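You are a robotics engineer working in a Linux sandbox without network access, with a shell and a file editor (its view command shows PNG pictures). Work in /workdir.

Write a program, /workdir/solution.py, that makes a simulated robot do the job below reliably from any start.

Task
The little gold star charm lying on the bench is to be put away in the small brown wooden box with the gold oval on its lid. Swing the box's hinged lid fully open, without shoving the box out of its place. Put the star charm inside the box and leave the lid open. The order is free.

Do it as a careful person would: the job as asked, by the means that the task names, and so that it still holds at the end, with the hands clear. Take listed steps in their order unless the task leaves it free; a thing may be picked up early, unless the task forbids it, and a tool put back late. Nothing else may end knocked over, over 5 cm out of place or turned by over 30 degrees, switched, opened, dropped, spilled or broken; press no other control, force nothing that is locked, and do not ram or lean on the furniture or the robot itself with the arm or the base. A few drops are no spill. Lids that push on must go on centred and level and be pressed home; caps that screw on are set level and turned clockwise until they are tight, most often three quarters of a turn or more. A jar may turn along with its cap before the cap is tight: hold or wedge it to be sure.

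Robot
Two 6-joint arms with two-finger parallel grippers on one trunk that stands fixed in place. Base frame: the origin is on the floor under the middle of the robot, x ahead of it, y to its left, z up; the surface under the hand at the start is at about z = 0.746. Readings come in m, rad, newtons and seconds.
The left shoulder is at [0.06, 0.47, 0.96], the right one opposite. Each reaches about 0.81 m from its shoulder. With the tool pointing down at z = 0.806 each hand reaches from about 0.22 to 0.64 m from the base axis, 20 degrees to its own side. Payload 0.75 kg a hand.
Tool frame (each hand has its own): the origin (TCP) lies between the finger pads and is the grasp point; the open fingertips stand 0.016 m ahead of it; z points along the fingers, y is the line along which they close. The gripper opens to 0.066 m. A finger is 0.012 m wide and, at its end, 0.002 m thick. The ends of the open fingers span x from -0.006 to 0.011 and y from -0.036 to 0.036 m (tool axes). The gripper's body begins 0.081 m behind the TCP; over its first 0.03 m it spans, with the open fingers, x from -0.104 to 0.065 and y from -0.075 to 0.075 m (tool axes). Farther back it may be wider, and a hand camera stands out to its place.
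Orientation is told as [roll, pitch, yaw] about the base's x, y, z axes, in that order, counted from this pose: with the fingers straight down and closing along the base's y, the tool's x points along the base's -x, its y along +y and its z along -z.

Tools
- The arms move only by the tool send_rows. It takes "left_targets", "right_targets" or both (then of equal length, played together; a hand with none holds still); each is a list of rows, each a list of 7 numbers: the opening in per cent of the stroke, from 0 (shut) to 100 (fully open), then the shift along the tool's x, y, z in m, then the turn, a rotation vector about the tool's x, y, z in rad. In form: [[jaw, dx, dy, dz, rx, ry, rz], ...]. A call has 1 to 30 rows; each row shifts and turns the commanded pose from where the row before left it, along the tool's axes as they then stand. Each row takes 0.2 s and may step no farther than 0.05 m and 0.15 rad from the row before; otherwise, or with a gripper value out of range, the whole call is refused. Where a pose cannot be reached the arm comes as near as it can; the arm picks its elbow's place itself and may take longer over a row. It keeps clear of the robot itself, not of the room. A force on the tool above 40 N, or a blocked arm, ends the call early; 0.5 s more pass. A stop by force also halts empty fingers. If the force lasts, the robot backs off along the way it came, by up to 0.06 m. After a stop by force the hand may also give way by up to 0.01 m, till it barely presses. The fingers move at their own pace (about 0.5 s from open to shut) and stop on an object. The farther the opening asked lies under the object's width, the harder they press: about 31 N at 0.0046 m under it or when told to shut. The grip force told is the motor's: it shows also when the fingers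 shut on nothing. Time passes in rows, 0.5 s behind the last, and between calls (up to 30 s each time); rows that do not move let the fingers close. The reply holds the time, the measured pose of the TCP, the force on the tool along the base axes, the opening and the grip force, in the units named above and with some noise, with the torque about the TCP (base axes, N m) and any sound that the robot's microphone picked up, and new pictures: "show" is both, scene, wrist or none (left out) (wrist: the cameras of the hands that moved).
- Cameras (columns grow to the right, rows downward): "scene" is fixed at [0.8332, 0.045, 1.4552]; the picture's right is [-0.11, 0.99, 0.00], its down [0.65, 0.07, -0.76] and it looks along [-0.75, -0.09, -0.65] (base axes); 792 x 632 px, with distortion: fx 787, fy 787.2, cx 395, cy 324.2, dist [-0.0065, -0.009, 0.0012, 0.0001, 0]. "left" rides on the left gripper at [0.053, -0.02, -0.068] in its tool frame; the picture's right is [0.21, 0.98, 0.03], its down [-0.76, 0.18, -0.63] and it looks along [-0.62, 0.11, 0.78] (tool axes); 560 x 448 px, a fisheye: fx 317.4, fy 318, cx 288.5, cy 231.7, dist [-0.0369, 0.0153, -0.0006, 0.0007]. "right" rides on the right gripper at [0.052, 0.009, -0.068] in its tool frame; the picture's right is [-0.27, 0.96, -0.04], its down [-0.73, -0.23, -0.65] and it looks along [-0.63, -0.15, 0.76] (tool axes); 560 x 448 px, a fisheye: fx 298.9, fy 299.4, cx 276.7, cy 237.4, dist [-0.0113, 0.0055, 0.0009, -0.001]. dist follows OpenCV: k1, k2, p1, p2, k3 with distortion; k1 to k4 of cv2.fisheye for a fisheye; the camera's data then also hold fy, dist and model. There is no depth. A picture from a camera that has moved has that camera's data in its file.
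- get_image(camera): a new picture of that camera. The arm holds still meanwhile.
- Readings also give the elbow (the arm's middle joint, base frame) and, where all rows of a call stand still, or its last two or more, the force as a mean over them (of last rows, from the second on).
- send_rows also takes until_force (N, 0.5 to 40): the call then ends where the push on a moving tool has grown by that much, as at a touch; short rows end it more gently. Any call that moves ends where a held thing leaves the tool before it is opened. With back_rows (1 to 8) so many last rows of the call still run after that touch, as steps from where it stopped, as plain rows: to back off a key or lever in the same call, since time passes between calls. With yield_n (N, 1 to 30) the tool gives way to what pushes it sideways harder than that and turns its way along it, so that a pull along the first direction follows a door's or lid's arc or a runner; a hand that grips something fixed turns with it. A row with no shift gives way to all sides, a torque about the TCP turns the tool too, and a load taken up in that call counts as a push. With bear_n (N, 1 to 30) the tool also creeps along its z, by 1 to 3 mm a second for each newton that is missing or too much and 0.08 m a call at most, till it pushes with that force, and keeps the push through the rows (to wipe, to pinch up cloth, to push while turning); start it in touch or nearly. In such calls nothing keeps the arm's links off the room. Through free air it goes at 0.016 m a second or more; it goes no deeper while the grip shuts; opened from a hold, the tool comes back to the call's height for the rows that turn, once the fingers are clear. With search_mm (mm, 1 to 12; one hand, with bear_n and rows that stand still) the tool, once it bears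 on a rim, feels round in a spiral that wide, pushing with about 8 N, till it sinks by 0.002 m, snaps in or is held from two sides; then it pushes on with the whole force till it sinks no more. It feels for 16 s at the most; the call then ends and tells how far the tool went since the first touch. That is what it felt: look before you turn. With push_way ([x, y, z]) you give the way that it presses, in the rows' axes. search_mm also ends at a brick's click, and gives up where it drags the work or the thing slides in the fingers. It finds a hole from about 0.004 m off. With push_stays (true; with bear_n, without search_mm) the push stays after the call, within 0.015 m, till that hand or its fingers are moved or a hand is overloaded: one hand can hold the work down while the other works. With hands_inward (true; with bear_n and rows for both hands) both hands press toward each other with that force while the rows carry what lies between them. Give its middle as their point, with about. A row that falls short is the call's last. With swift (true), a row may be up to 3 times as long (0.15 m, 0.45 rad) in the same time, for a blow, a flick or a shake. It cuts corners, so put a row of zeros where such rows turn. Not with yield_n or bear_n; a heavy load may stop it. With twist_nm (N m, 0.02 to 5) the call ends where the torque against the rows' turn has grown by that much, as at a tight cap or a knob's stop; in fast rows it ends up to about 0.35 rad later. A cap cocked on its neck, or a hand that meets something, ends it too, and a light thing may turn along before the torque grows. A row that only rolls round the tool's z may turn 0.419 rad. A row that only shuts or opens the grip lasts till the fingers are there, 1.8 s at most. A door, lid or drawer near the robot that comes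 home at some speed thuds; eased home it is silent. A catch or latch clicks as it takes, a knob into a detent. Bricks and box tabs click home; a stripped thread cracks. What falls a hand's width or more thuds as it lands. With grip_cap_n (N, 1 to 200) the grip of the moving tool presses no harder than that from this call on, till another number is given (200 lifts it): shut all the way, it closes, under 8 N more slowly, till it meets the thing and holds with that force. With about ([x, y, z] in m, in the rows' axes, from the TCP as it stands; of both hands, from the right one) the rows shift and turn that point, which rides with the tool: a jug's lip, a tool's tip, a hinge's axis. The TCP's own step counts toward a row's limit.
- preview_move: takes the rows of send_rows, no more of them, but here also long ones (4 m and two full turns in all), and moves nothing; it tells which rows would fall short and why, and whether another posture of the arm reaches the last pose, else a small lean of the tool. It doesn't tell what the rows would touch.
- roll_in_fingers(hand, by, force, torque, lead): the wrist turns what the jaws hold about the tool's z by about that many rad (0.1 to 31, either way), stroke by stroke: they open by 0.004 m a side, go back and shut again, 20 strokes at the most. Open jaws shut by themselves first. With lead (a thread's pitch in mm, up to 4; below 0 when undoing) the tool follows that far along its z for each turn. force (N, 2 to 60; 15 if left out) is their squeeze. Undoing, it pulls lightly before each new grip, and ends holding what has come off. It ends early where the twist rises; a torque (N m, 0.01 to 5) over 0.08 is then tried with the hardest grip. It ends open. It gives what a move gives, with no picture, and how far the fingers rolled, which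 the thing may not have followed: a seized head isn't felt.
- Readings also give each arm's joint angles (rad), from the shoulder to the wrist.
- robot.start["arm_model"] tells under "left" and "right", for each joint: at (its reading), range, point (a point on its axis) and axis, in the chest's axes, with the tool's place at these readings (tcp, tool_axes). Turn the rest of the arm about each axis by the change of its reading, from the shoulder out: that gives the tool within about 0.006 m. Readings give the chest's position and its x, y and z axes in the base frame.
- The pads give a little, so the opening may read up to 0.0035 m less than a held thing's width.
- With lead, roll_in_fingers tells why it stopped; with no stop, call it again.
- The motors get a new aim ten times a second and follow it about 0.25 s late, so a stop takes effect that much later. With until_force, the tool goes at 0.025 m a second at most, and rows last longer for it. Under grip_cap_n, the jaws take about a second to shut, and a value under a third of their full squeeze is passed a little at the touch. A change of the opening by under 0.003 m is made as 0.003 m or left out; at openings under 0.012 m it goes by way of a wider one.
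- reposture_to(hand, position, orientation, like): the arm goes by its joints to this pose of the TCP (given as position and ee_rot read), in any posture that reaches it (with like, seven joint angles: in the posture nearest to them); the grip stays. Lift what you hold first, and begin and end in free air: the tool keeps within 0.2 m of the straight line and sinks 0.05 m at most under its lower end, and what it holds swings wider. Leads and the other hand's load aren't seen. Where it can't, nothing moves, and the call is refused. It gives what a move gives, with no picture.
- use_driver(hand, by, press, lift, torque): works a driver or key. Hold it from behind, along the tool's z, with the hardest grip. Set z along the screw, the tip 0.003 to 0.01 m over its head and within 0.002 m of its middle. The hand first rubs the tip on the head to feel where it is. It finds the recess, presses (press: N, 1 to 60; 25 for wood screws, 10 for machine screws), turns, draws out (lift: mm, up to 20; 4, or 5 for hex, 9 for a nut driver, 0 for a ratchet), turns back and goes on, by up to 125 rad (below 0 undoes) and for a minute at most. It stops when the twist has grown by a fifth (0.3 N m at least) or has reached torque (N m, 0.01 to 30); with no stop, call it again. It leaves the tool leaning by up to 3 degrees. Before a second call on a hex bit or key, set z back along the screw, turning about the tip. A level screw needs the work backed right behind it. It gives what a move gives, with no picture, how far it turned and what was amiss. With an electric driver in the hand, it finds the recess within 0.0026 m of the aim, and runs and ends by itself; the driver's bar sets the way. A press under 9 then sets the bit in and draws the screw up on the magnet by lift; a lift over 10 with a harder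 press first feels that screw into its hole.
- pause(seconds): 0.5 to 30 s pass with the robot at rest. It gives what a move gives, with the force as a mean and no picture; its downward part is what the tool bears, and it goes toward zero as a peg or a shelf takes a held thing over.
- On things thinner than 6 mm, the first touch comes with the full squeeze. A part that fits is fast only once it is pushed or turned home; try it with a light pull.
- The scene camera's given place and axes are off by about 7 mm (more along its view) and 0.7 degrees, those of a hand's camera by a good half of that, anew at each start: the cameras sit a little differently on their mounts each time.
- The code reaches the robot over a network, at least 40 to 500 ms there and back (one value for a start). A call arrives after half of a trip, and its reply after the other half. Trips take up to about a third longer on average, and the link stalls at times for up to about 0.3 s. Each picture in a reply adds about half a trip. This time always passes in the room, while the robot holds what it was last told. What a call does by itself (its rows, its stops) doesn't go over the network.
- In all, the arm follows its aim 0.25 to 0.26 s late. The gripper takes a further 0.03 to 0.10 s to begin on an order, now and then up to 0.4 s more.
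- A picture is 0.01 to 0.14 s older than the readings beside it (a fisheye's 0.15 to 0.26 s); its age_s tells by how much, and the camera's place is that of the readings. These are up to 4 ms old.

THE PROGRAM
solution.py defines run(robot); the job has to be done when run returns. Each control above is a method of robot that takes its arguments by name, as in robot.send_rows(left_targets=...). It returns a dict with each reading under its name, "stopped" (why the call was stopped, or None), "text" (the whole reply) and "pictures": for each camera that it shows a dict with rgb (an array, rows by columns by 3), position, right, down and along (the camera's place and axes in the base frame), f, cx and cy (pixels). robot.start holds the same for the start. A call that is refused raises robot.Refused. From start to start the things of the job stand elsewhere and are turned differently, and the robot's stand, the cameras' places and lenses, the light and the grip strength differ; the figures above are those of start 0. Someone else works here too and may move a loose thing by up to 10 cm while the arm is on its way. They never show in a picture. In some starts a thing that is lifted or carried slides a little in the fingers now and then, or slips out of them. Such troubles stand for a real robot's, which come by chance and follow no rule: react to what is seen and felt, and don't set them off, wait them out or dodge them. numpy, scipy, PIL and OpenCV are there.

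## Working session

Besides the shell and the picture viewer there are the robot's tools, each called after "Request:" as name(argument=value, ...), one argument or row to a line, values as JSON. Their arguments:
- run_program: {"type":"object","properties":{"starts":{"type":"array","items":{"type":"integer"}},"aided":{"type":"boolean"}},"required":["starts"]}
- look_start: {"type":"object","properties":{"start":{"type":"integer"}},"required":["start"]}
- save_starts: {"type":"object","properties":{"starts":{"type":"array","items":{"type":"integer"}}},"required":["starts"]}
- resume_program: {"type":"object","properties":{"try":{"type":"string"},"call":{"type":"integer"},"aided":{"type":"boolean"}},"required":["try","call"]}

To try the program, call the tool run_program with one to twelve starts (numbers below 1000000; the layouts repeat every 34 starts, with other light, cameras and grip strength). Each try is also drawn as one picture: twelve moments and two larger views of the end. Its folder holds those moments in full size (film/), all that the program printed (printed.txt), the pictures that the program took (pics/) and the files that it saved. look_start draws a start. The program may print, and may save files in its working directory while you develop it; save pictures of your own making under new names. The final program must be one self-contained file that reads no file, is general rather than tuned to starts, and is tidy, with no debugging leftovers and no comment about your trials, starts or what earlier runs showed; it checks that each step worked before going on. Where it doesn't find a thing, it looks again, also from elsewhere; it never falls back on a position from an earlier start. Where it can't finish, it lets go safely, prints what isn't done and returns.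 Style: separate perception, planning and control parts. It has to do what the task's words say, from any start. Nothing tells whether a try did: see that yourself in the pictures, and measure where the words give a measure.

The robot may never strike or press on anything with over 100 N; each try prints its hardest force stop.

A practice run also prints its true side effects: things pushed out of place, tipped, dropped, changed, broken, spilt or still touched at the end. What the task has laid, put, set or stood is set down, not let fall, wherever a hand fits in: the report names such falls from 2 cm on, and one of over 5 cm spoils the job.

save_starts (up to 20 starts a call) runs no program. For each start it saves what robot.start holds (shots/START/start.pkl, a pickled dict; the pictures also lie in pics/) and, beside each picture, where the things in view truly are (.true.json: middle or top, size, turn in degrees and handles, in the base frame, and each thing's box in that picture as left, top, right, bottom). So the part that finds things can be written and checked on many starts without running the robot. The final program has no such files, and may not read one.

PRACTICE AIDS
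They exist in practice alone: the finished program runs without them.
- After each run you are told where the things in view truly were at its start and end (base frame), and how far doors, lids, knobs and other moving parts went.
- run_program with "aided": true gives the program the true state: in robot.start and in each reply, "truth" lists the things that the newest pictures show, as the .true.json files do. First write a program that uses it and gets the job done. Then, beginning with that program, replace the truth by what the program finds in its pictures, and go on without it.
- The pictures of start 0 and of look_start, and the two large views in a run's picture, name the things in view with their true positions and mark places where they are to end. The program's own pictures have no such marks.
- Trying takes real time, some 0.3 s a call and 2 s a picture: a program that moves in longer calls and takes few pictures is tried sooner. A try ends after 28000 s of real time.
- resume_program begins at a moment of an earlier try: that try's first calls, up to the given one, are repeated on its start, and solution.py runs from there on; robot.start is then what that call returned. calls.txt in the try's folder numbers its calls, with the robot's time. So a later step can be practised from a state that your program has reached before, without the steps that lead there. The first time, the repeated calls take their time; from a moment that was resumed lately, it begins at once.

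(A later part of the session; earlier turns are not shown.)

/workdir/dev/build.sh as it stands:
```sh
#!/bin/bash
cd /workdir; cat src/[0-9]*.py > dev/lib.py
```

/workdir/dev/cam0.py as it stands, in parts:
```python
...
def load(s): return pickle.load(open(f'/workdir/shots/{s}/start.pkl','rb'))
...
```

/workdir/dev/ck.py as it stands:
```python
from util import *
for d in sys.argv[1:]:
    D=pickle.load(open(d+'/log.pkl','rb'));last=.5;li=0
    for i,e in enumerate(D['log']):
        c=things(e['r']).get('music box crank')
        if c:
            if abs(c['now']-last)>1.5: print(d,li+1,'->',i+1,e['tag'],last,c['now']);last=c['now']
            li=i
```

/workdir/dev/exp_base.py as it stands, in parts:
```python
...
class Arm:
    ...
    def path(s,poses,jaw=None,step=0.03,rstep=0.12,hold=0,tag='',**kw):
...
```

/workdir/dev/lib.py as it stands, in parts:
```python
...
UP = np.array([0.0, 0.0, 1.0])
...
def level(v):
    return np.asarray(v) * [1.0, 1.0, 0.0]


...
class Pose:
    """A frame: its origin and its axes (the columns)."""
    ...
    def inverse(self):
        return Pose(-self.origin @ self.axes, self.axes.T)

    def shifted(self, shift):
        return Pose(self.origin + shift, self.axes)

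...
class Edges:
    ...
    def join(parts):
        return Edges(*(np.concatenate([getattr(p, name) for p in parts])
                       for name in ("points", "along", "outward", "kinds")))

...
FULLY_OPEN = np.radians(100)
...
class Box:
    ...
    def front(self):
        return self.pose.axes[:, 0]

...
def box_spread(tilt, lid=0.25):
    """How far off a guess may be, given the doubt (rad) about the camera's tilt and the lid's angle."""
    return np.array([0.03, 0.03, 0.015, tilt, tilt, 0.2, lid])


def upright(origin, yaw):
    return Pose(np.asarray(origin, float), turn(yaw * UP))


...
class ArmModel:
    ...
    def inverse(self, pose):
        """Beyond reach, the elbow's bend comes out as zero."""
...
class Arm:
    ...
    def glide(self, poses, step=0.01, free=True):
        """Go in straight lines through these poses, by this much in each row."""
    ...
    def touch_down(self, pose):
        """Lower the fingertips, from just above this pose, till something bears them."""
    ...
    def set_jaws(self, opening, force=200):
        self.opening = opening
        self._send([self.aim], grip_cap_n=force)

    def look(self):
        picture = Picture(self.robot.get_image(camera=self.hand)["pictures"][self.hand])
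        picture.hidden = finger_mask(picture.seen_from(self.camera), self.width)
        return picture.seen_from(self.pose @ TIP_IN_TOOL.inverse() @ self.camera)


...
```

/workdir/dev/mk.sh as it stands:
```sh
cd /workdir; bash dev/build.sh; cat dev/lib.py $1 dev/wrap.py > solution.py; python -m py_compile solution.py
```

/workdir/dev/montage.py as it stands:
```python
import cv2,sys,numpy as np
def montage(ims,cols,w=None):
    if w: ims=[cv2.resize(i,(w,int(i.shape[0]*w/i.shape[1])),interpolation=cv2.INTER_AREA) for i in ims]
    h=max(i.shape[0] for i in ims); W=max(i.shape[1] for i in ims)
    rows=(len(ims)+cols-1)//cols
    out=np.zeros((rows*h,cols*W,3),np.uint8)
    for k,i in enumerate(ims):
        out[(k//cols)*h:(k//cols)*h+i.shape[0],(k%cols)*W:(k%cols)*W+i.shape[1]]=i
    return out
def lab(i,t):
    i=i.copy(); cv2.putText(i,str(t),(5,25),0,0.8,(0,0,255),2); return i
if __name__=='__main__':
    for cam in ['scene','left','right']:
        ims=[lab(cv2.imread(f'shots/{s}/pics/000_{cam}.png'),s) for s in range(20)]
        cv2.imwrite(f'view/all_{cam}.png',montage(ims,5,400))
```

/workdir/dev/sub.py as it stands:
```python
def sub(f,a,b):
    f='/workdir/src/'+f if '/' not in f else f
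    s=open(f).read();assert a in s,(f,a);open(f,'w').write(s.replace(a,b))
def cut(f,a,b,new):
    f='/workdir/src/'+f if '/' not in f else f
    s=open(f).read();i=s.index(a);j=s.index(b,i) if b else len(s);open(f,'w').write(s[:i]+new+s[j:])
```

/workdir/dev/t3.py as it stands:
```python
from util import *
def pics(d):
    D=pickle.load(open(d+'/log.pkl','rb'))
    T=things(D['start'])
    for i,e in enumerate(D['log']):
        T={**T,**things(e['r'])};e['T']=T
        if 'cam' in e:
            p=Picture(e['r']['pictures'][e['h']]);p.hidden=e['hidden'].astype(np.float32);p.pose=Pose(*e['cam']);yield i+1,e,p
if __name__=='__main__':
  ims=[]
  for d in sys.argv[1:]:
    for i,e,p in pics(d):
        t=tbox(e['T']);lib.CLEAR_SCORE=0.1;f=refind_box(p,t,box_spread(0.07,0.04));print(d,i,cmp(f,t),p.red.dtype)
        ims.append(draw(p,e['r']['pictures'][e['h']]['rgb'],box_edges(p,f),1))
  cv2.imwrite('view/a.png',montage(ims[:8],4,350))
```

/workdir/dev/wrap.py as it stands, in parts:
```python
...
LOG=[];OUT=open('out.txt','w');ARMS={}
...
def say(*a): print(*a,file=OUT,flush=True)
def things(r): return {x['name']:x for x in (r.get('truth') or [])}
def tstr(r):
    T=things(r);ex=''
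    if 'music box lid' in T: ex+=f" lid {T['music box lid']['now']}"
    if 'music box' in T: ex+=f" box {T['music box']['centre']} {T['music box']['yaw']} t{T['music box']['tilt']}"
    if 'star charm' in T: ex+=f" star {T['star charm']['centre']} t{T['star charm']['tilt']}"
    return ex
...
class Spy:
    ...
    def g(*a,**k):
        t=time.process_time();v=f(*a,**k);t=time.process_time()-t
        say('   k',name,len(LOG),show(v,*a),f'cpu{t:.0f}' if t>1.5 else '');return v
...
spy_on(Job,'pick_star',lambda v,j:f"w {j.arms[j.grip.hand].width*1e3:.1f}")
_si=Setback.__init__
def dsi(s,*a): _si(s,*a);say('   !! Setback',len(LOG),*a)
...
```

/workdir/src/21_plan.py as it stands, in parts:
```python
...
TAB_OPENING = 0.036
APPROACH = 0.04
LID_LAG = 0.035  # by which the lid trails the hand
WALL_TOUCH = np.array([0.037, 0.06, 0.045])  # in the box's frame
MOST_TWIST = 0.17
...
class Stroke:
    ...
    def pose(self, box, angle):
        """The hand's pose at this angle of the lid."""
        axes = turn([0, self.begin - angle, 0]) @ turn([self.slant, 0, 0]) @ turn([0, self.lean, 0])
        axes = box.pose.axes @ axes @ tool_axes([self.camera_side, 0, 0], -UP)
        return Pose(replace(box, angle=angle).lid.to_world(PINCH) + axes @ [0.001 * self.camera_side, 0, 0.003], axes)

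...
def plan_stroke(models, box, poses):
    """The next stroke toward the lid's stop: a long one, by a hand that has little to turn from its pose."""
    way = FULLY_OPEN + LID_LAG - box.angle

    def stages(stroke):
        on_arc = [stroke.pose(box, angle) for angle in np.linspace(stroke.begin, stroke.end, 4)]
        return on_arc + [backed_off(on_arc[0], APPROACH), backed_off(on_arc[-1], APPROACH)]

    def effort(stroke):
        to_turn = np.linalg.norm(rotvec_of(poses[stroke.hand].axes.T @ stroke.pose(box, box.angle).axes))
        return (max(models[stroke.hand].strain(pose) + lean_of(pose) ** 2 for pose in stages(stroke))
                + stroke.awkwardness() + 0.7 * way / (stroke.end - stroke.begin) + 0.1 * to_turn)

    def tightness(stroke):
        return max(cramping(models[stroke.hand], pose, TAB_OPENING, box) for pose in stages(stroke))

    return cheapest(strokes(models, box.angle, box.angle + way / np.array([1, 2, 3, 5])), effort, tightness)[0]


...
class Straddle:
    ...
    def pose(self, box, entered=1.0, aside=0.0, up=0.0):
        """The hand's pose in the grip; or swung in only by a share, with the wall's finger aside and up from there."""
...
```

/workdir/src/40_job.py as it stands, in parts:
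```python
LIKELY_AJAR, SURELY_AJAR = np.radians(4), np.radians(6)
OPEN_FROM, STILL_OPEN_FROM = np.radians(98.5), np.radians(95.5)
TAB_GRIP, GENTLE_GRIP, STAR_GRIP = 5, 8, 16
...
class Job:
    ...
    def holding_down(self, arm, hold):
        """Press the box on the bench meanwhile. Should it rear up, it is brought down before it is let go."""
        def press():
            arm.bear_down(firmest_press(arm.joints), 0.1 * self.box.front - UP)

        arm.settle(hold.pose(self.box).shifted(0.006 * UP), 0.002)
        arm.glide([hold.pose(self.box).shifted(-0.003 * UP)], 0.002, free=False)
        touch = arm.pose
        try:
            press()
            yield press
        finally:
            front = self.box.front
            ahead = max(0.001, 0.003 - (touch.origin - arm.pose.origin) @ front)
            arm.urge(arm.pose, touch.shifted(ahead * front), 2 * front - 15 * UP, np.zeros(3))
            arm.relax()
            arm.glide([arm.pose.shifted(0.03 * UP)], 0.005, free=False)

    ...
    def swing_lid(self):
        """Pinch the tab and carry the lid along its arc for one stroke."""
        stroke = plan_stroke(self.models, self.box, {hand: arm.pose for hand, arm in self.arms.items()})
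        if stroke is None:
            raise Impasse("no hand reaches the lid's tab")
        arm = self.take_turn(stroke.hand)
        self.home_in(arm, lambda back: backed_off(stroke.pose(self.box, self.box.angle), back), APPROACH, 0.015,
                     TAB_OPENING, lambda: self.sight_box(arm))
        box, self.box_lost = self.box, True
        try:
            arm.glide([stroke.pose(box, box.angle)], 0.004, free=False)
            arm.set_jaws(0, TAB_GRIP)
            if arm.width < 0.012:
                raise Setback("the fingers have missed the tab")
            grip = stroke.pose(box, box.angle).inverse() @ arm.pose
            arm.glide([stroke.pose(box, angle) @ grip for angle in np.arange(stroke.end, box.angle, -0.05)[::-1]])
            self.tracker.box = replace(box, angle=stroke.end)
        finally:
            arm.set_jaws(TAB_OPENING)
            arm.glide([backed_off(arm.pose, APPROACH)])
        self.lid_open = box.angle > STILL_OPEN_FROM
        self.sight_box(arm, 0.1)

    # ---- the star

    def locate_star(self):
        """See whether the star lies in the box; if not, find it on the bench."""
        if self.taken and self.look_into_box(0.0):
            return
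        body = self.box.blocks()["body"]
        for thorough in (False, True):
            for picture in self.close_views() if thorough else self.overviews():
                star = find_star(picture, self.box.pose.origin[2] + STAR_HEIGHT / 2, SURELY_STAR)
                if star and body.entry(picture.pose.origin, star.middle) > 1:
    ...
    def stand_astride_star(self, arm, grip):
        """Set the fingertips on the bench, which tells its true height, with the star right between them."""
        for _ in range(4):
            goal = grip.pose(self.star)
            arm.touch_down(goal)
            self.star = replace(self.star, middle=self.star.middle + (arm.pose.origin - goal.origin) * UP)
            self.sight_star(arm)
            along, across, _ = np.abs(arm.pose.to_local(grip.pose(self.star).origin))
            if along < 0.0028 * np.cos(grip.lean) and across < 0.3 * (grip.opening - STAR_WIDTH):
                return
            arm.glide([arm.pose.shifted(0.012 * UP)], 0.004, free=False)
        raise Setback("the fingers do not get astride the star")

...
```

View /workdir/view/a.png

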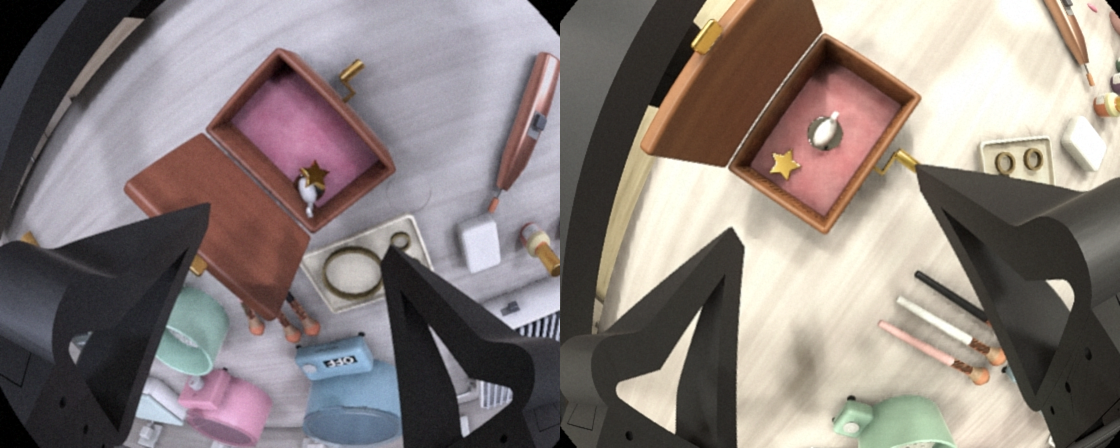

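```bash
cd /workdir && cat > dev/ed.py <<'E'
from sub import *
sub('21_plan.py','way = FULLY_OPEN + LID_LAG - box.angle','way = FULLY_OPEN - box.angle')
sub('21_plan.py','LID_LAG = 0.035  # by which the lid trails the hand\n','')
sub('40_job.py','np.radians(98.5), np.radians(95.5)','np.radians(97.5), np.radians(95)')
cut('40_job.py','''            grip = stroke.pose(box, box.angle).inverse() @ arm.pose
''','''        finally:
            arm.set_jaws(TAB_OPENING)''','''            self.carry_lid(arm, stroke)
''')
sub('40_job.py','''    # ---- the star

''','''    def carry_lid(self, arm, stroke):
        """The last few degrees are measured out by eye, since going past the lid's stop would tip the box."""
        box = self.box
        grip = stroke.pose(box, box.angle).inverse() @ arm.pose
        pause = max(box.angle, min(stroke.end, STILL_OPEN_FROM))
        arm.glide([stroke.pose(box, angle) @ grip for angle in np.arange(pause, box.angle - 1e-6, -0.05)[::-1]])
        if pause < stroke.end:
            seen = fit_box(arm.look(), replace(box, angle=pause), box_spread(0.005, 0.04))
            rest = stroke.end - np.clip(seen.angle, pause - 0.06, pause + 0.06)
            arm.glide([stroke.pose(box, rest) @ stroke.pose(box, 0.0).inverse() @ arm.pose], 0.002)
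        self.tracker.box = replace(box, angle=stroke.end)

    # ---- the star

''')
sub('40_job.py','''        for _ in range(4):
            goal = grip.pose(self.star)
            arm.touch_down(goal)
            self.star = replace(self.star, middle=self.star.middle + (arm.pose.origin - goal.origin) * UP)
''','''        miss = np.zeros(3)
        for _ in range(4):
            goal = grip.pose(self.star).shifted(-0.7 * level(miss))
            arm.touch_down(goal)
            miss = arm.pose.origin - goal.origin
            self.star = replace(self.star, middle=self.star.middle + miss * UP)
''')
sub('/workdir/dev/wrap.py','_si=Setback','''_fb=fit_box
def fit_box(p,g,s):
    b=_fb(p,g,s)
    if sys._getframe(1).f_code.co_name=='carry_lid': say('   k held',len(LOG),f'{b.score:.2f} guess {np.degrees(g.angle):.1f} seen {np.degrees(b.angle):.1f}',tstr(LOG[-1]['r']))
    return b
_si=Setback''')
E
cd dev && python ed.py && cd .. && bash dev/mk.sh
```

```text
(no output)
```

Request:
run_program(
  starts=[12,15,1,2,39,41],
  aided=true,
)

```text
start 12: the program ran to its end; ended at 171 s after 99 calls; force stops 0; side effects: none; picture: runs/041_start12/film.png
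truly, at the start (base frame, m): music box lid middle [0.373, 0.126, 0.818], turned to 9.8 degrees (shut 0.0, open 100.0); star charm middle [0.314, -0.077, 0.746], turned -152.0 degrees; music box middle [0.372, 0.126, 0.774], turned -164.0 degrees; music box crank middle [0.338, 0.181, 0.773], turned to 0.5 degrees (shut 0.0, open 360.0); nail drill switch middle [0.443, 0.317, 0.773], slid to 0.0 (shut 0.0, open 0.008); nail drill middle [0.446, 0.315, 0.756], turned -43.0 degrees; nail drill bit middle [0.511, 0.255, 0.754], turned to 0.0 degrees (shut 0.0, open 360.0); nail polish cap middle [0.569, 0.294, 0.798], turned -76.0 degrees; ring middle [0.514, 0.15, 0.75], turned -89.0 degrees; felt cleaning pad middle [0.547, 0.229, 0.756]; nail polish cap middle [0.577, 0.352, 0.798], turned -90.0 degrees; nail polish bottle middle [0.569, 0.294, 0.767], turned -76.0 degrees; ring middle [0.549, 0.151, 0.75], turned -89.0 degrees; nail polish cap middle [0.579, 0.388, 0.798], turned -117.0 degrees; ring dish middle [0.531, 0.108, 0.749], turned -89.0 degrees; brush washer key middle [0.453, -0.148, 0.771], slid to -0.0 (shut 0.0, open 0.002)
truly, at the end (base frame, m): music box lid middle [0.392, 0.072, 0.849], turned to 98.8 degrees (shut 0.0, open 100.0); star charm middle [0.413, 0.111, 0.774], turned -103.0 degrees; music box middle [0.379, 0.123, 0.774], turned -165.0 degrees; bag sealer arm middle [0.355, -0.536, 0.809], turned to -0.0 degrees (shut 0.0, open 18.0); nail drill switch middle [0.443, 0.317, 0.773], slid to 0.0 (shut 0.0, open 0.008); loose nail tip middle [0.469, 0.447, 0.745], turned 33.0 degrees; bag sealer middle [0.354, -0.554, 0.769], turned -92.0 degrees; nail drill middle [0.446, 0.315, 0.756], turned -43.0 degrees; packing board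 middle [0.277, -0.531, 0.755], turned -92.0 degrees; water jug middle [0.498, -0.298, 0.806], turned -112.0 degrees; gel brush pot middle [0.557, 0.463, 0.786], turned -92.0 degrees; nail polish cap middle [0.579, 0.388, 0.798], turned -117.0 degrees; loose nail tip middle [0.504, 0.436, 0.745], turned -72.0 degrees; nail polish cap middle [0.577, 0.352, 0.798], turned -90.0 degrees; tin of wax middle [0.544, -0.452, 0.76], turned -92.0 degrees; nail polish cap middle [0.569, 0.294, 0.798], turned -76.0 degrees
truly, parts that move: music box lid turns from 0 (shut) to 100 (open) degrees: 9.8 at the start, 9.4 to 100 on the way, 98.8 at the end; music box crank turns from 0 (shut) to 360 (open) degrees: 0.5 at the start, 0.5 to 21.7 on the way, 21.7 at the end; nail drill switch slides from 0 (shut) to 8 (open) mm: 0 at the start, 0 to 0 on the way, 0 at the end; nail drill bit turns from 0 (shut) to 360 (open) degrees: 0 at the start, 0 to 0 on the way, 0 at the end; brush washer key slides from 0 (shut) to 2 (open) mm: -0 at the start, -0 to -0 on the way, -0 at the end; bag sealer arm turns from 0 (shut) to 18 (open) degrees: -0 at the start, -0 to -0 on the way, -0 at the end; music box swan turns from 0 (shut) to 360 (open) degrees: 0 at the start, -0.3 to 68.8 on the way, 68.8 at the end; brush washer mat turns from 0 (shut) to 360 (open) degrees: -0 at the start, -0 to -0 on the way, -0 at the end
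Setback: the work is not where it was.
The lid is open and the star lies in the box.

start 15: the program ran to its end; ended at 304 s after 153 calls; force stops 0; side effects: none; picture: runs/041_start15/film.png
truly, at the start (base frame, m): music box lid middle [0.402, -0.022, 0.827], turned to -0.0 degrees (shut 0.0, open 100.0); star charm middle [0.338, -0.234, 0.762], turned 143.0 degrees; music box middle [0.402, -0.022, 0.79], turned 7.0 degrees; music box crank middle [0.426, -0.082, 0.789], turned to 0.5 degrees (shut 0.0, open 360.0); nail drill bit middle [0.386, 0.26, 0.771], turned to 0.0 degrees (shut 0.0, open 360.0); water jug middle [0.549, -0.292, 0.822], turned -75.0 degrees; brush washer key middle [0.485, -0.165, 0.787], slid to -0.0 (shut 0.0, open 0.002); brush washer mat middle [0.547, -0.137, 0.793], turned to -0.0 degrees (shut 0.0, open 360.0); brush washer middle [0.534, -0.143, 0.798], turned -66.0 degrees; bangle middle [0.561, 0.104, 0.768], turned -93.0 degrees; ring middle [0.547, 0.163, 0.767], turned -93.0 degrees; nail drill switch middle [0.444, 0.331, 0.789], slid to 0.0 (shut 0.0, open 0.008); bag sealer arm middle [0.452, -0.542, 0.826], turned to -0.0 degrees (shut 0.0, open 18.0); ring dish middle [0.562, 0.122, 0.766], turned -93.0 degrees; nail drill middle [0.442, 0.328, 0.772], turned -130.0 degrees; ring middle [0.582, 0.162, 0.767], turned -93.0 degrees
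truly, at the end (base frame, m): music box lid middle [0.398, 0.033, 0.865], turned to 98.0 degrees (shut 0.0, open 100.0); star charm middle [0.371, -0.012, 0.79], turned 66.0 degrees; music box middle [0.405, -0.018, 0.79], turned 8.0 degrees; bag sealer arm middle [0.452, -0.542, 0.826], turned to -0.0 degrees (shut 0.0, open 18.0); nail drill switch middle [0.444, 0.331, 0.789], slid to 0.0 (shut 0.0, open 0.008); packing board middle [0.373, -0.543, 0.771], turned -87.0 degrees; nail drill middle [0.442, 0.328, 0.772], turned -130.0 degrees; loose nail tip middle [0.478, 0.448, 0.762], turned 38.0 degrees; bag sealer middle [0.452, -0.56, 0.785], turned -87.0 degrees; gel brush pot middle [0.564, 0.472, 0.802], turned -87.0 degrees; loose nail tip middle [0.514, 0.439, 0.762], turned -67.0 degrees; emery board middle [0.473, 0.547, 0.761], turned -84.0 degrees; water jug middle [0.549, -0.292, 0.822], turned -75.0 degrees; nail drill bit middle [0.386, 0.26, 0.771], turned to 0.0 degrees (shut 0.0, open 360.0); loose nail tip middle [0.53, 0.508, 0.762], turned -32.0 degrees; emery board middle [0.506, 0.565, 0.761], turned 86.0 degrees
truly, parts that move: music box lid turns from 0 (shut) to 100 (open) degrees: -0 at the start, -0 to 98.1 on the way, 98 at the end; music box crank turns from 0 (shut) to 360 (open) degrees: 0.5 at the start, 0.5 to 5.8 on the way, 5.8 at the end; nail drill bit turns from 0 (shut) to 360 (open) degrees: 0 at the start, 0 to 0 on the way, 0 at the end; brush washer key slides from 0 (shut) to 2 (open) mm: -0 at the start, -0 to -0 on the way, -0 at the end; brush washer mat turns from 0 (shut) to 360 (open) degrees: -0 at the start, -0 to -0 on the way, -0 at the end; nail drill switch slides from 0 (shut) to 8 (open) mm: 0 at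 the start, 0 to 0 on the way, 0 at the end; bag sealer arm turns from 0 (shut) to 18 (open) degrees: -0 at the start, -0 to -0 on the way, -0 at the end; ultrasonic cleaner key slides from 0 (shut) to 2 (open) mm: -0 at the start, -0 to -0 on the way, -0 at the end
The lid is open and the star lies in the box.

start 1: the program ran to its end; ended at 262 s after 141 calls; force stops 0; side effects: none; picture: runs/041_start1/film.png
truly, at the start (base frame, m): music box lid middle [0.329, 0.004, 0.822], turned to -0.0 degrees (shut 0.0, open 100.0); star charm middle [0.398, -0.161, 0.757], turned 63.0 degrees; music box middle [0.329, 0.004, 0.785], turned 98.0 degrees; music box crank middle [0.388, 0.03, 0.784], turned to 0.5 degrees (shut 0.0, open 360.0); nail drill bit middle [0.364, 0.264, 0.766], turned to 0.0 degrees (shut 0.0, open 360.0); ring middle [0.463, 0.177, 0.761], turned -68.0 degrees; bangle middle [0.5, 0.131, 0.763], turned -68.0 degrees; ring dish middle [0.494, 0.147, 0.76], turned -68.0 degrees; ring middle [0.497, 0.191, 0.762], turned -68.0 degrees; felt cleaning pad middle [0.505, 0.252, 0.768]; nail drill switch middle [0.384, 0.354, 0.784], slid to 0.0 (shut 0.0, open 0.008); make-up brush middle [0.51, 0.031, 0.764], turned 4.0 degrees; nail drill middle [0.383, 0.35, 0.767], turned -102.0 degrees; make-up brush middle [0.513, 0.002, 0.764], turned 4.0 degrees; nail polish cap middle [0.523, 0.341, 0.809], turned -64.0 degrees; brush washer key middle [0.477, -0.147, 0.782], slid to -0.0 (shut 0.0, open 0.002)
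truly, at the end (base frame, m): music box lid middle [0.274, -0.002, 0.86], turned to 98.7 degrees (shut 0.0, open 100.0); star charm middle [0.318, -0.024, 0.785], turned 169.0 degrees; music box middle [0.326, 0.01, 0.785], turned 104.0 degrees; gel brush middle [0.489, 0.473, 0.834], turned -86.0 degrees; gel brush middle [0.487, 0.499, 0.834], turned -86.0 degrees; bag sealer arm middle [0.4, -0.53, 0.821], turned to -0.0 degrees (shut 0.0, open 18.0); nail polish cap middle [0.518, 0.413, 0.809], turned -110.0 degrees; nail drill switch middle [0.384, 0.354, 0.784], slid to 0.0 (shut 0.0, open 0.008); gel brush pot middle [0.488, 0.486, 0.797], turned -86.0 degrees; nail polish cap middle [0.521, 0.377, 0.809], turned -83.0 degrees; nail polish cap middle [0.523, 0.341, 0.809], turned -64.0 degrees; nail drill middle [0.383, 0.35, 0.767], turned -102.0 degrees; loose nail tip middle [0.403, 0.46, 0.757], turned 39.0 degrees; loose nail tip middle [0.438, 0.452, 0.757], turned -66.0 degrees; packing board middle [0.322, -0.533, 0.766], turned -86.0 degrees; water jug middle [0.488, -0.301, 0.817], turned -79.0 degrees
truly, parts that move: music box lid turns from 0 (shut) to 100 (open) degrees: -0 at the start, -0 to 98.7 on the way, 98.7 at the end; music box crank turns from 0 (shut) to 360 (open) degrees: 0.5 at the start, 0.5 to 5.7 on the way, 5.7 at the end; nail drill bit turns from 0 (shut) to 360 (open) degrees: 0 at the start, 0 to 0 on the way, 0 at the end; nail drill switch slides from 0 (shut) to 8 (open) mm: 0 at the start, 0 to 0 on the way, 0 at the end; brush washer key slides from 0 (shut) to 2 (open) mm: -0 at the start, -0 to -0 on the way, -0 at the end; bag sealer arm turns from 0 (shut) to 18 (open) degrees: -0 at the start, -0 to -0 on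 the way, -0 at the end; brush washer mat turns from 0 (shut) to 360 (open) degrees: -0 at the start, -0 to -0 on the way, -0 at the end; ultrasonic cleaner key slides from 0 (shut) to 2 (open) mm: -0 at the start, -0 to -0 on the way, -0 at the end
The lid is open and the star lies in the box.

start 2: the program ran to its end; ended at 337 s after 157 calls; force stops 0; side effects: none; picture: runs/041_start2/film.png
truly, at the start (base frame, m): music box lid middle [0.349, -0.005, 0.819], turned to -0.0 degrees (shut 0.0, open 100.0); star charm middle [0.335, -0.085, 0.754], turned -44.0 degrees; music box middle [0.349, -0.004, 0.782], turned -38.0 degrees; music box crank middle [0.324, -0.064, 0.781], turned to 0.5 degrees (shut 0.0, open 360.0); brush washer key middle [0.503, -0.152, 0.779], slid to -0.0 (shut 0.0, open 0.002); ring middle [0.506, 0.121, 0.758], turned -90.0 degrees; nail drill bit middle [0.493, 0.186, 0.763], turned to 0.0 degrees (shut 0.0, open 360.0); bangle middle [0.524, 0.062, 0.76], turned -90.0 degrees; ring dish middle [0.524, 0.08, 0.757], turned -90.0 degrees; nail drill switch middle [0.481, 0.277, 0.781], slid to 0.0 (shut 0.0, open 0.008); ring middle [0.544, 0.12, 0.759], turned -90.0 degrees; make-up brush middle [0.517, -0.087, 0.761], turned -5.0 degrees; nail drill middle [0.481, 0.273, 0.764], turned -83.0 degrees; make-up brush middle [0.52, -0.057, 0.761], turned -5.0 degrees; brush washer mat middle [0.565, -0.18, 0.785], turned to -0.0 degrees (shut 0.0, open 360.0); make-up brush middle [0.522, -0.027, 0.761], turned -5.0 degrees
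truly, at the end (base frame, m): music box lid middle [0.382, 0.044, 0.857], turned to 99.8 degrees (shut 0.0, open 100.0); star charm middle [0.335, 0.031, 0.782], turned 13.0 degrees; music box middle [0.35, 0.001, 0.782], turned -36.0 degrees; bag sealer arm middle [0.326, -0.565, 0.818], turned to -0.0 degrees (shut 0.0, open 18.0); gel brush middle [0.572, 0.439, 0.831], turned -95.0 degrees; gel brush middle [0.57, 0.412, 0.831], turned -95.0 degrees; packing board middle [0.248, -0.556, 0.801], turned -95.0 degrees; loose nail tip middle [0.482, 0.413, 0.754], turned 30.0 degrees; water jug middle [0.514, -0.319, 0.814], turned -157.0 degrees; tin of wax middle [0.518, -0.489, 0.768], turned -95.0 degrees; bag sealer middle [0.324, -0.582, 0.777], turned -95.0 degrees; tin of wax middle [0.524, -0.414, 0.768], turned -95.0 degrees; emery board middle [0.49, 0.512, 0.753], turned -92.0 degrees; gel brush pot middle [0.571, 0.425, 0.794], turned -95.0 degrees; loose nail tip middle [0.516, 0.4, 0.754], turned -75.0 degrees; nail drill switch middle [0.481, 0.277, 0.781], slid to 0.0 (shut 0.0, open 0.008)
truly, parts that move: music box lid turns from 0 (shut) to 100 (open) degrees: -0 at the start, -0 to 99.8 on the way, 99.8 at the end; music box crank turns from 0 (shut) to 360 (open) degrees: 0.5 at the start, 0.5 to 8.4 on the way, 8.4 at the end; brush washer key slides from 0 (shut) to 2 (open) mm: -0 at the start, -0 to -0 on the way, -0 at the end; nail drill bit turns from 0 (shut) to 360 (open) degrees: 0 at the start, 0 to 0 on the way, 0 at the end; nail drill switch slides from 0 (shut) to 8 (open) mm: 0 at the start, 0 to 0 on the way, 0 at the end; brush washer mat turns from 0 (shut) to 360 (open) degrees: -0 at the start, -0 to -0 on the way, -0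 at the end; bag sealer arm turns from 0 (shut) to 18 (open) degrees: -0 at the start, -0 to -0 on the way, -0 at the end; music box swan turns from 0 (shut) to 360 (open) degrees: -0.1 at the start, -0.2 to 18.3 on the way, 18.3 at the end
The lid is open and the star lies in the box.

start 39: the program ran to its end; ended at 138 s after 69 calls; force stops 0; side effects: none; picture: runs/041_start39/film.png
truly, at the start (base frame, m): music box lid middle [0.363, 0.138, 0.826], turned to 18.2 degrees (shut 0.0, open 100.0); star charm middle [0.292, -0.004, 0.748], turned 129.0 degrees; music box middle [0.362, 0.135, 0.776], turned -30.0 degrees; music box crank middle [0.345, 0.073, 0.775], turned to 0.5 degrees (shut 0.0, open 360.0); nail drill switch middle [0.379, 0.321, 0.775], slid to 0.0 (shut 0.0, open 0.008); gel brush middle [0.501, 0.471, 0.825], turned -84.0 degrees; gel brush middle [0.498, 0.498, 0.825], turned -84.0 degrees; nail polish cap middle [0.519, 0.328, 0.8], turned -93.0 degrees; nail drill middle [0.38, 0.317, 0.758], turned -72.0 degrees; nail polish cap middle [0.537, 0.377, 0.8], turned -81.0 degrees; nail polish cap middle [0.533, 0.413, 0.8], turned -108.0 degrees; brush washer key middle [0.489, -0.135, 0.773], slid to -0.0 (shut 0.0, open 0.002); nail drill bit middle [0.407, 0.233, 0.757], turned to 0.0 degrees (shut 0.0, open 360.0); loose nail tip middle [0.416, 0.455, 0.748], turned 41.0 degrees; gel brush pot middle [0.5, 0.485, 0.788], turned -84.0 degrees; nail polish bottle middle [0.519, 0.328, 0.769], turned -93.0 degrees
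truly, at the end (base frame, m): 
truly, parts that move: music box lid turns from 0 (shut) to 100 (open) degrees: 18.2 at the start, 17.9 to 98.9 on the way, 98.9 at the end; music box crank turns from 0 (shut) to 360 (open) degrees: 0.5 at the start, 0.5 to 0.7 on the way, 0.7 at the end; nail drill switch slides from 0 (shut) to 8 (open) mm: 0 at the start, 0 to 0 on the way, 0 at the end; brush washer key slides from 0 (shut) to 2 (open) mm: -0 at the start, -0 to -0 on the way, -0 at the end; nail drill bit turns from 0 (shut) to 360 (open) degrees: 0 at the start, 0 to 0 on the way, 0 at the end; music box swan turns from 0 (shut) to 360 (open) degrees: 0 at the start, -0.2 to 0 on the way, -0.2 at the end; bag sealer arm turns from 0 (shut) to 18 (open) degrees: -0 at the start, -0 to -0 on the way, -0 at the end; brush washer mat turns from 0 (shut) to 360 (open) degrees: -0 at the start, -0 to -0 on the way, -0 at the end
The lid is open and the star lies in the box.

start 41: the program ran to its end; ended at 203 s after 101 calls; force stops 0; side effects: none; picture: runs/041_start41/film.png
truly, at the start (base frame, m): music box lid middle [0.373, 0.198, 0.824], turned to 13.1 degrees (shut 0.0, open 100.0); star charm middle [0.418, -0.145, 0.75], turned -118.0 degrees; music box middle [0.373, 0.197, 0.778], turned 24.0 degrees; brush washer key middle [0.471, -0.099, 0.775], slid to -0.0 (shut 0.0, open 0.002); music box crank middle [0.414, 0.147, 0.777], turned to 0.5 degrees (shut 0.0, open 360.0); make-up brush middle [0.472, 0.029, 0.757], turned 13.0 degrees; nail drill switch middle [0.383, 0.367, 0.776], slid to 0.0 (shut 0.0, open 0.008); nail drill bit middle [0.421, 0.283, 0.758], turned to 0.0 degrees (shut 0.0, open 360.0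); brush washer mat middle [0.538, -0.092, 0.78], turned to -0.0 degrees (shut 0.0, open 360.0); brush washer middle [0.525, -0.094, 0.785], turned -85.0 degrees; nail drill middle [0.385, 0.363, 0.759], turned -66.0 degrees; nail polish cap middle [0.494, 0.383, 0.802], turned -68.0 degrees; make-up brush middle [0.529, 0.007, 0.757], turned 5.0 degrees; make-up brush middle [0.502, 0.09, 0.757], turned 4.0 degrees; water jug middle [0.536, -0.242, 0.809], turned -105.0 degrees; felt cleaning pad middle [0.512, 0.287, 0.76]
truly, at the end (base frame, m): music box lid middle [0.349, 0.246, 0.852], turned to 100.0 degrees (shut 0.0, open 100.0); star charm middle [0.343, 0.209, 0.778], turned -24.0 degrees; music box middle [0.371, 0.197, 0.778], turned 25.0 degrees; bag sealer arm middle [0.427, -0.497, 0.813], turned to -0.0 degrees (shut 0.0, open 18.0); gel brush middle [0.491, 0.508, 0.826], turned -85.0 degrees; gel brush middle [0.488, 0.534, 0.826], turned -85.0 degrees; nail polish cap middle [0.494, 0.383, 0.802], turned -68.0 degrees; nail drill switch middle [0.383, 0.367, 0.776], slid to 0.0 (shut 0.0, open 0.008); nail polish cap middle [0.522, 0.449, 0.802], turned -109.0 degrees; nail polish cap middle [0.525, 0.413, 0.802], turned -82.0 degrees; packing board middle [0.349, -0.502, 0.759], turned -84.0 degrees; nail drill middle [0.385, 0.363, 0.759], turned -66.0 degrees; gel brush pot middle [0.49, 0.521, 0.789], turned -85.0 degrees; loose nail tip middle [0.405, 0.493, 0.749], turned 40.0 degrees; bag sealer middle [0.428, -0.515, 0.772], turned -85.0 degrees; loose nail tip middle [0.441, 0.486, 0.749], turned -65.0 degrees
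truly, parts that move: music box lid turns from 0 (shut) to 100 (open) degrees: 13.1 at the start, 13 to 100 on the way, 100 at the end; brush washer key slides from 0 (shut) to 2 (open) mm: -0 at the start, -0 to -0 on the way, -0 at the end; music box crank turns from 0 (shut) to 360 (open) degrees: 0.5 at the start, 0.5 to 0.7 on the way, 0.7 at the end; nail drill switch slides from 0 (shut) to 8 (open) mm: 0 at the start, 0 to 0 on the way, 0 at the end; nail drill bit turns from 0 (shut) to 360 (open) degrees: 0 at the start, 0 to 0 on the way, 0 at the end; brush washer mat turns from 0 (shut) to 360 (open) degrees: -0 at the start, -0 to -0 on the way, -0 at the end; bag sealer arm turns from 0 (shut) to 18 (open) degrees: -0 at the start, -0 to -0 on the way, -0 at the end; music box swan turns from 0 (shut) to 360 (open) degrees: -0.2 at the start, -0.2 to -0.1 on the way, -0.1 at the end
Setback: the right hand was stopped: stopped in row 12 (right hand): the held thing left the tool; the commanded pose is now the measured one.
The lid is open and the star lies in the box.
```

```bash
cd /workdir && python dev/ck.py runs/041_*; for d in runs/041_*; do echo $d; grep -A2 'k held' $d/out.txt | sed -E 's/ star.*//; s/<.* at/ at/; s/ F \[[^]]*\]//; s/  */ /g'; done; python - <<'E'
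import sys;sys.path.insert(0,'dev')
from util import *
D=pickle.load(open('runs/041_start2/log.pkl','rb'));last=None
for i,e in enumerate(D['log']):
    c=things(e['r']).get('packing board')
    if c and c['centre']!=last: print(i,c);last=c['centre']
E
awk '$1+0>=40 && $1+0<=68' runs/041_start1/out.txt | grep -v limber| sed -E 's/ star.*//; s/<[a-z_]* at/ at/; s/  */ /g' | cut -c1-150 | tail -14
```

```text
runs/041_start1 82 -> 83 set_jaws<swing_lid<open_lid 0.5 2.8
runs/041_start1 84 -> 85 set_jaws<swing_lid<open_lid 2.8 5.5
runs/041_start12 29 -> 30 set_jaws<swing_lid<open_lid 0.5 4.9
runs/041_start12 47 -> 48 set_jaws<swing_lid<open_lid 4.9 17.5
runs/041_start12 94 -> 95 set_jaws<deliver_star<advance 17.5 21.7
runs/041_start15 66 -> 67 set_jaws<swing_lid<open_lid 0.5 2.6
runs/041_start15 82 -> 83 set_jaws<swing_lid<open_lid 2.6 5.7
runs/041_start2 69 -> 70 set_jaws<swing_lid<open_lid 0.5 2.4
runs/041_start2 87 -> 88 set_jaws<swing_lid<open_lid 2.4 7.7
runs/041_start1
 k held 99 0.85 guess 95.0 seen 93.6 lid 92.5 box [0.326, 0.01, 0.785] 103.0 t0
100 l glide at [265.2 -3.8 915.3] miss [ 0.7 -0.3 -0.3] w 15.8 lid 98.5 box [0.326, 0.01, 0.785] 103.0 t0
101 l set_jaws at [265. -4.2 914.4] w 35.9 lid 98.5 box [0.326, 0.01, 0.785] 104.0 t0
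runs/041_start12
 k held 46 0.85 guess 95.0 seen 95.4 lid 96.9 box [0.378, 0.124, 0.774] -165.0 t0
47 l glide at [405.3 65.3 908.4] miss [0.3 0.2 0. ] w 15.9 lid 100.0 box [0.378, 0.124, 0.775] -165.0 t1
48 l set_jaws at [405.4 64.4 907.5] w 35.9 lid 98.8 box [0.378, 0.124, 0.774] -165.0 t0
runs/041_start15
 k held 113 0.85 guess 95.0 seen 93.3 lid 92.0 box [0.406, -0.018, 0.79] 8.0 t0
114 l glide at [402.8 37.6 911.7] miss [0.1 0.1 0.4] w 15.7 lid 98.1 box [0.405, -0.018, 0.79] 8.0 t0
115 l set_jaws at [403. 37.8 914.2] w 35.8 lid 98.0 box [0.405, -0.018, 0.79] 8.0 t0
runs/041_start2
 k held 102 0.79 guess 95.0 seen 93.1 lid 91.8 box [0.35, -0.001, 0.782] -37.0 t0
103 l glide at [384. 42.9 901.8] miss [-2.2 -1.5 0.7] w 15.9 lid 96.4 box [0.35, 0.0, 0.782] -37.0 t0
104 l set_jaws at [383.4 43.2 901.9] w 36.0 lid 96.4 box [0.35, 0.0, 0.782] -37.0 t0
--
 k held 118 0.91 guess 96.2 seen 96.2 lid 96.2 box [0.35, 0.001, 0.782] -36.0 t0
119 l glide at [385.4 49.2 899.8] miss [-0.5 0.4 -0. ] w 15.7 lid 99.8 box [0.35, 0.001, 0.782] -36.0 t0
120 l set_jaws at [385.3 49.5 900. ] w 35.7 lid 99.8 box [0.35, 0.001, 0.782] -36.0 t0
runs/041_start39
 k held 32 0.88 guess 95.0 seen 93.5 lid 93.3 box [0.362, 0.135, 0.776] -31.0 t0
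33 l glide at [397.4 184.9 890.8] miss [-1.3 -0.6 0.1] w 15.8 lid 98.9 box [0.362, 0.136, 0.776] -31.0 t0
34 l set_jaws at [397.3 185. 890.5] w 35.8 lid 98.9 box [0.362, 0.136, 0.776] -31.0 t0
runs/041_start41
 k held 32 0.86 guess 95.0 seen 94.0 lid 96.2 box [0.372, 0.195, 0.778] 24.0 t0
33 l glide at [346.5 246.3 887.3] miss [ 0.2 -0.4 1.2] w 15.9 lid 100.0 box [0.371, 0.197, 0.778] 25.0 t0
34 l set_jaws at [346.5 246.4 887.4] w 35.9 lid 100.0 box [0.371, 0.197, 0.778] 25.0 t0
8 {'name': 'packing board', 'centre': [0.248, -0.556, 0.801], 'size': [0.17, 0.1, 0.024], 'yaw': -95.0, 'tilt': 90, 'foot_top_z': [0.751, 0.851]}
47 l _ease_to<urge at [368. 42. 799.4] w 65.0 F [ 15. -18. -1.] lid 0.1 box [0.328, 0.006, 0.785] 100.0 t0
49 l _ease_to<urge at [368.2 41.8 799.8] w 65.4 F [ 17. -21. -0.] lid 0.1 box [0.328, 0.005, 0.785] 100.0 t0
51 l _ease_to<urge at [368.3 41.5 800.1] w 65.6 F [ 19. -22. 0.] lid 0.1 box [0.328, 0.005, 0.785] 100.0 t0
53 l _ease_to<urge at [368.6 41.5 800.2] w 65.9 F [ 18. -22. -1.] lid 0.1 box [0.328, 0.005, 0.785] 100.0 t0
55 l _ease_to<urge at [368.5 41.3 800.6] w 66.1 F [ 20. -24. -2.] lid 0.5 box [0.328, 0.005, 0.785] 100.0 t0
57 l _ease_to<urge at [368.5 41.1 800.9] w 66.1 F [ 18. -21. -8.] lid 1.1 box [0.328, 0.005, 0.785] 100.0 t0
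59 l _ease_to<urge at [368.7 41.1 801.3] w 66.2 F [ 18. -21. -8.] lid 1.7 box [0.328, 0.005, 0.785] 100.0 t0
61 l _ease_to<urge at [368.6 41. 801.7] w 66.4 F [ 18. -23. -8.] lid 2.1 box [0.328, 0.005, 0.785] 100.0 t0
63 l set_jaws<twist_lid_up at [368.5 41.1 801.7] w 66.5 F [ 21. -24. -9.] lid 2.2 box [0.328, 0.006, 0.785] 100.0 t0
64 l _ease_to<urge at [373.1 41.6 804.8] w 66.0 F [-15. 18. 1.] lid 2.6 box [0.328, 0.007, 0.786] 100.0 t1
65 l set_jaws<leave_straddle at [373. 41.8 804.5] w 66.0 F [-14. 18. 0.] lid 2.6 box [0.328, 0.007, 0.786] 101.0 t1
66 l glide<leave_straddle at [381.8 35.8 858.2] miss [0.9 0.6 0.6] w 66.0 F [ 21. -24. -0.] lid 2.5 box [0.327, 0.007, 0.785] 102.0 t0
67 r _ease_to<urge at [299.2 -43.4 833.6] w 0.0 F [-10. -10. 18.] lid 2.5 box [0.327, 0.007, 0.785] 102.0 t0
68 r _ease_to<relax at [299.1 -43.5 834.1] w 0.0 F [-1. -1. 2.] lid 2.5 box [0.327, 0.007, 0.785] 102.0 t0
```

```bash
cd /workdir && cat > dev/lb.py <<'E'
from util import *
from t3 import pics
for d in sorted(glob.glob(sys.argv[1])):
    last=None
    for i,e,p in pics(d):
        if 'carry_lid' in e['tag']:
            t=e['T']['music box lid']['now'];o=[]
            for tilt in (0.005,0.012,0.03,0.08):
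                b=fit_box(p,Box(upright(last.pose.origin,last.yaw),np.radians(95)),box_spread(tilt,0.06));o.append(f"{np.degrees(b.angle)-t:+.1f} t{np.degrees(np.arcsin(b.front[2])):+.1f} s{b.score:.2f}")
            print(d[5:],i,t,'prev err %.1f'%(np.degrees(last.angle)-lt),' | '.join(o))
        if 'box' in e: last=Box(Pose(*e['box'][:2]),e['box'][2]);lt=e['T']['music box lid']['now']
    print('   size',e['T']['music box']['size'],e['T']['music box lid'].get('size'))
E
python dev/lb.py 'runs/041_*'
```

```text
041_start1 99 92.5 prev err 1.5 +1.1 t-0.0 s0.85 | +1.1 t-0.0 s0.85 | +1.2 t-0.1 s0.85 | +1.2 t-0.0 s0.86
   size [0.12, 0.085, 0.062] None
041_start12 46 96.9 prev err -0.8 -1.5 t-0.0 s0.85 | -1.3 t-0.2 s0.86 | -0.9 t-0.6 s0.86 | -0.4 t-1.0 s0.87
   size [0.12, 0.085, 0.062] None
041_start15 113 92.0 prev err 1.8 +1.2 t+0.1 s0.85 | +0.8 t+0.4 s0.86 | -0.1 t+1.1 s0.89 | -0.5 t+1.4 s0.90
   size [0.12, 0.085, 0.062] None
041_start2 102 91.8 prev err 0.2 +1.2 t-0.0 s0.79 | +1.4 t-0.3 s0.79 | +0.1 t-0.3 s0.85 | +2.4 t-1.8 s0.71
041_start2 118 96.2 prev err -0.2 -0.0 t+0.0 s0.90 | -0.2 t+0.2 s0.91 | -0.4 t+0.5 s0.90 | -0.6 t+0.6 s0.90
   size [0.12, 0.085, 0.062] None
041_start39 32 93.3 prev err 0.1 +0.1 t+0.0 s0.89 | -0.1 t+0.2 s0.89 | -0.4 t+0.5 s0.89 | -0.6 t+0.7 s0.89
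   size [0.12, 0.085, 0.062] None
041_start41 32 96.2 prev err -1.7 -2.3 t-0.1 s0.86 | -2.0 t-0.2 s0.88 | -1.9 t-0.2 s0.88 | -1.8 t-0.3 s0.88
   size [0.12, 0.085, 0.062] None
```

```bash
cd /workdir && cat > dev/ed.py <<'E'
from sub import *
sub('40_job.py','''replace(box, angle=pause), box_spread(0.005, 0.04))
            rest = stroke.end - np.clip''','''replace(box, angle=pause), box_spread(0.03, 0.06))
            rest = stroke.end - 0.008 - np.clip''')
E
cd dev && python ed.py && cd .. && bash dev/mk.sh; cat > dev/sum.sh <<'E'
for d in "$@"; do echo "== $d $(grep -c . $d/out.txt) lines; $(grep -c plan_unlatch $d/out.txt) unlatch; $(grep -c plan_stroke $d/out.txt) strokes; $(grep -c plan_grip $d/out.txt) grips; $(grep -c plan_relay $d/out.txt) relays; maxtilt $(grep -o ' t[0-9]* star' $d/out.txt | sort -V | tail -1)"; grep -e '!!' -e Error $d/out.txt | cut -c1-140; grep -o 'lid [0-9.]* box .* star .*' $d/out.txt | tail -1 | sed 's/.* lid/lid/'; done
E
```

```text
(no output)
```

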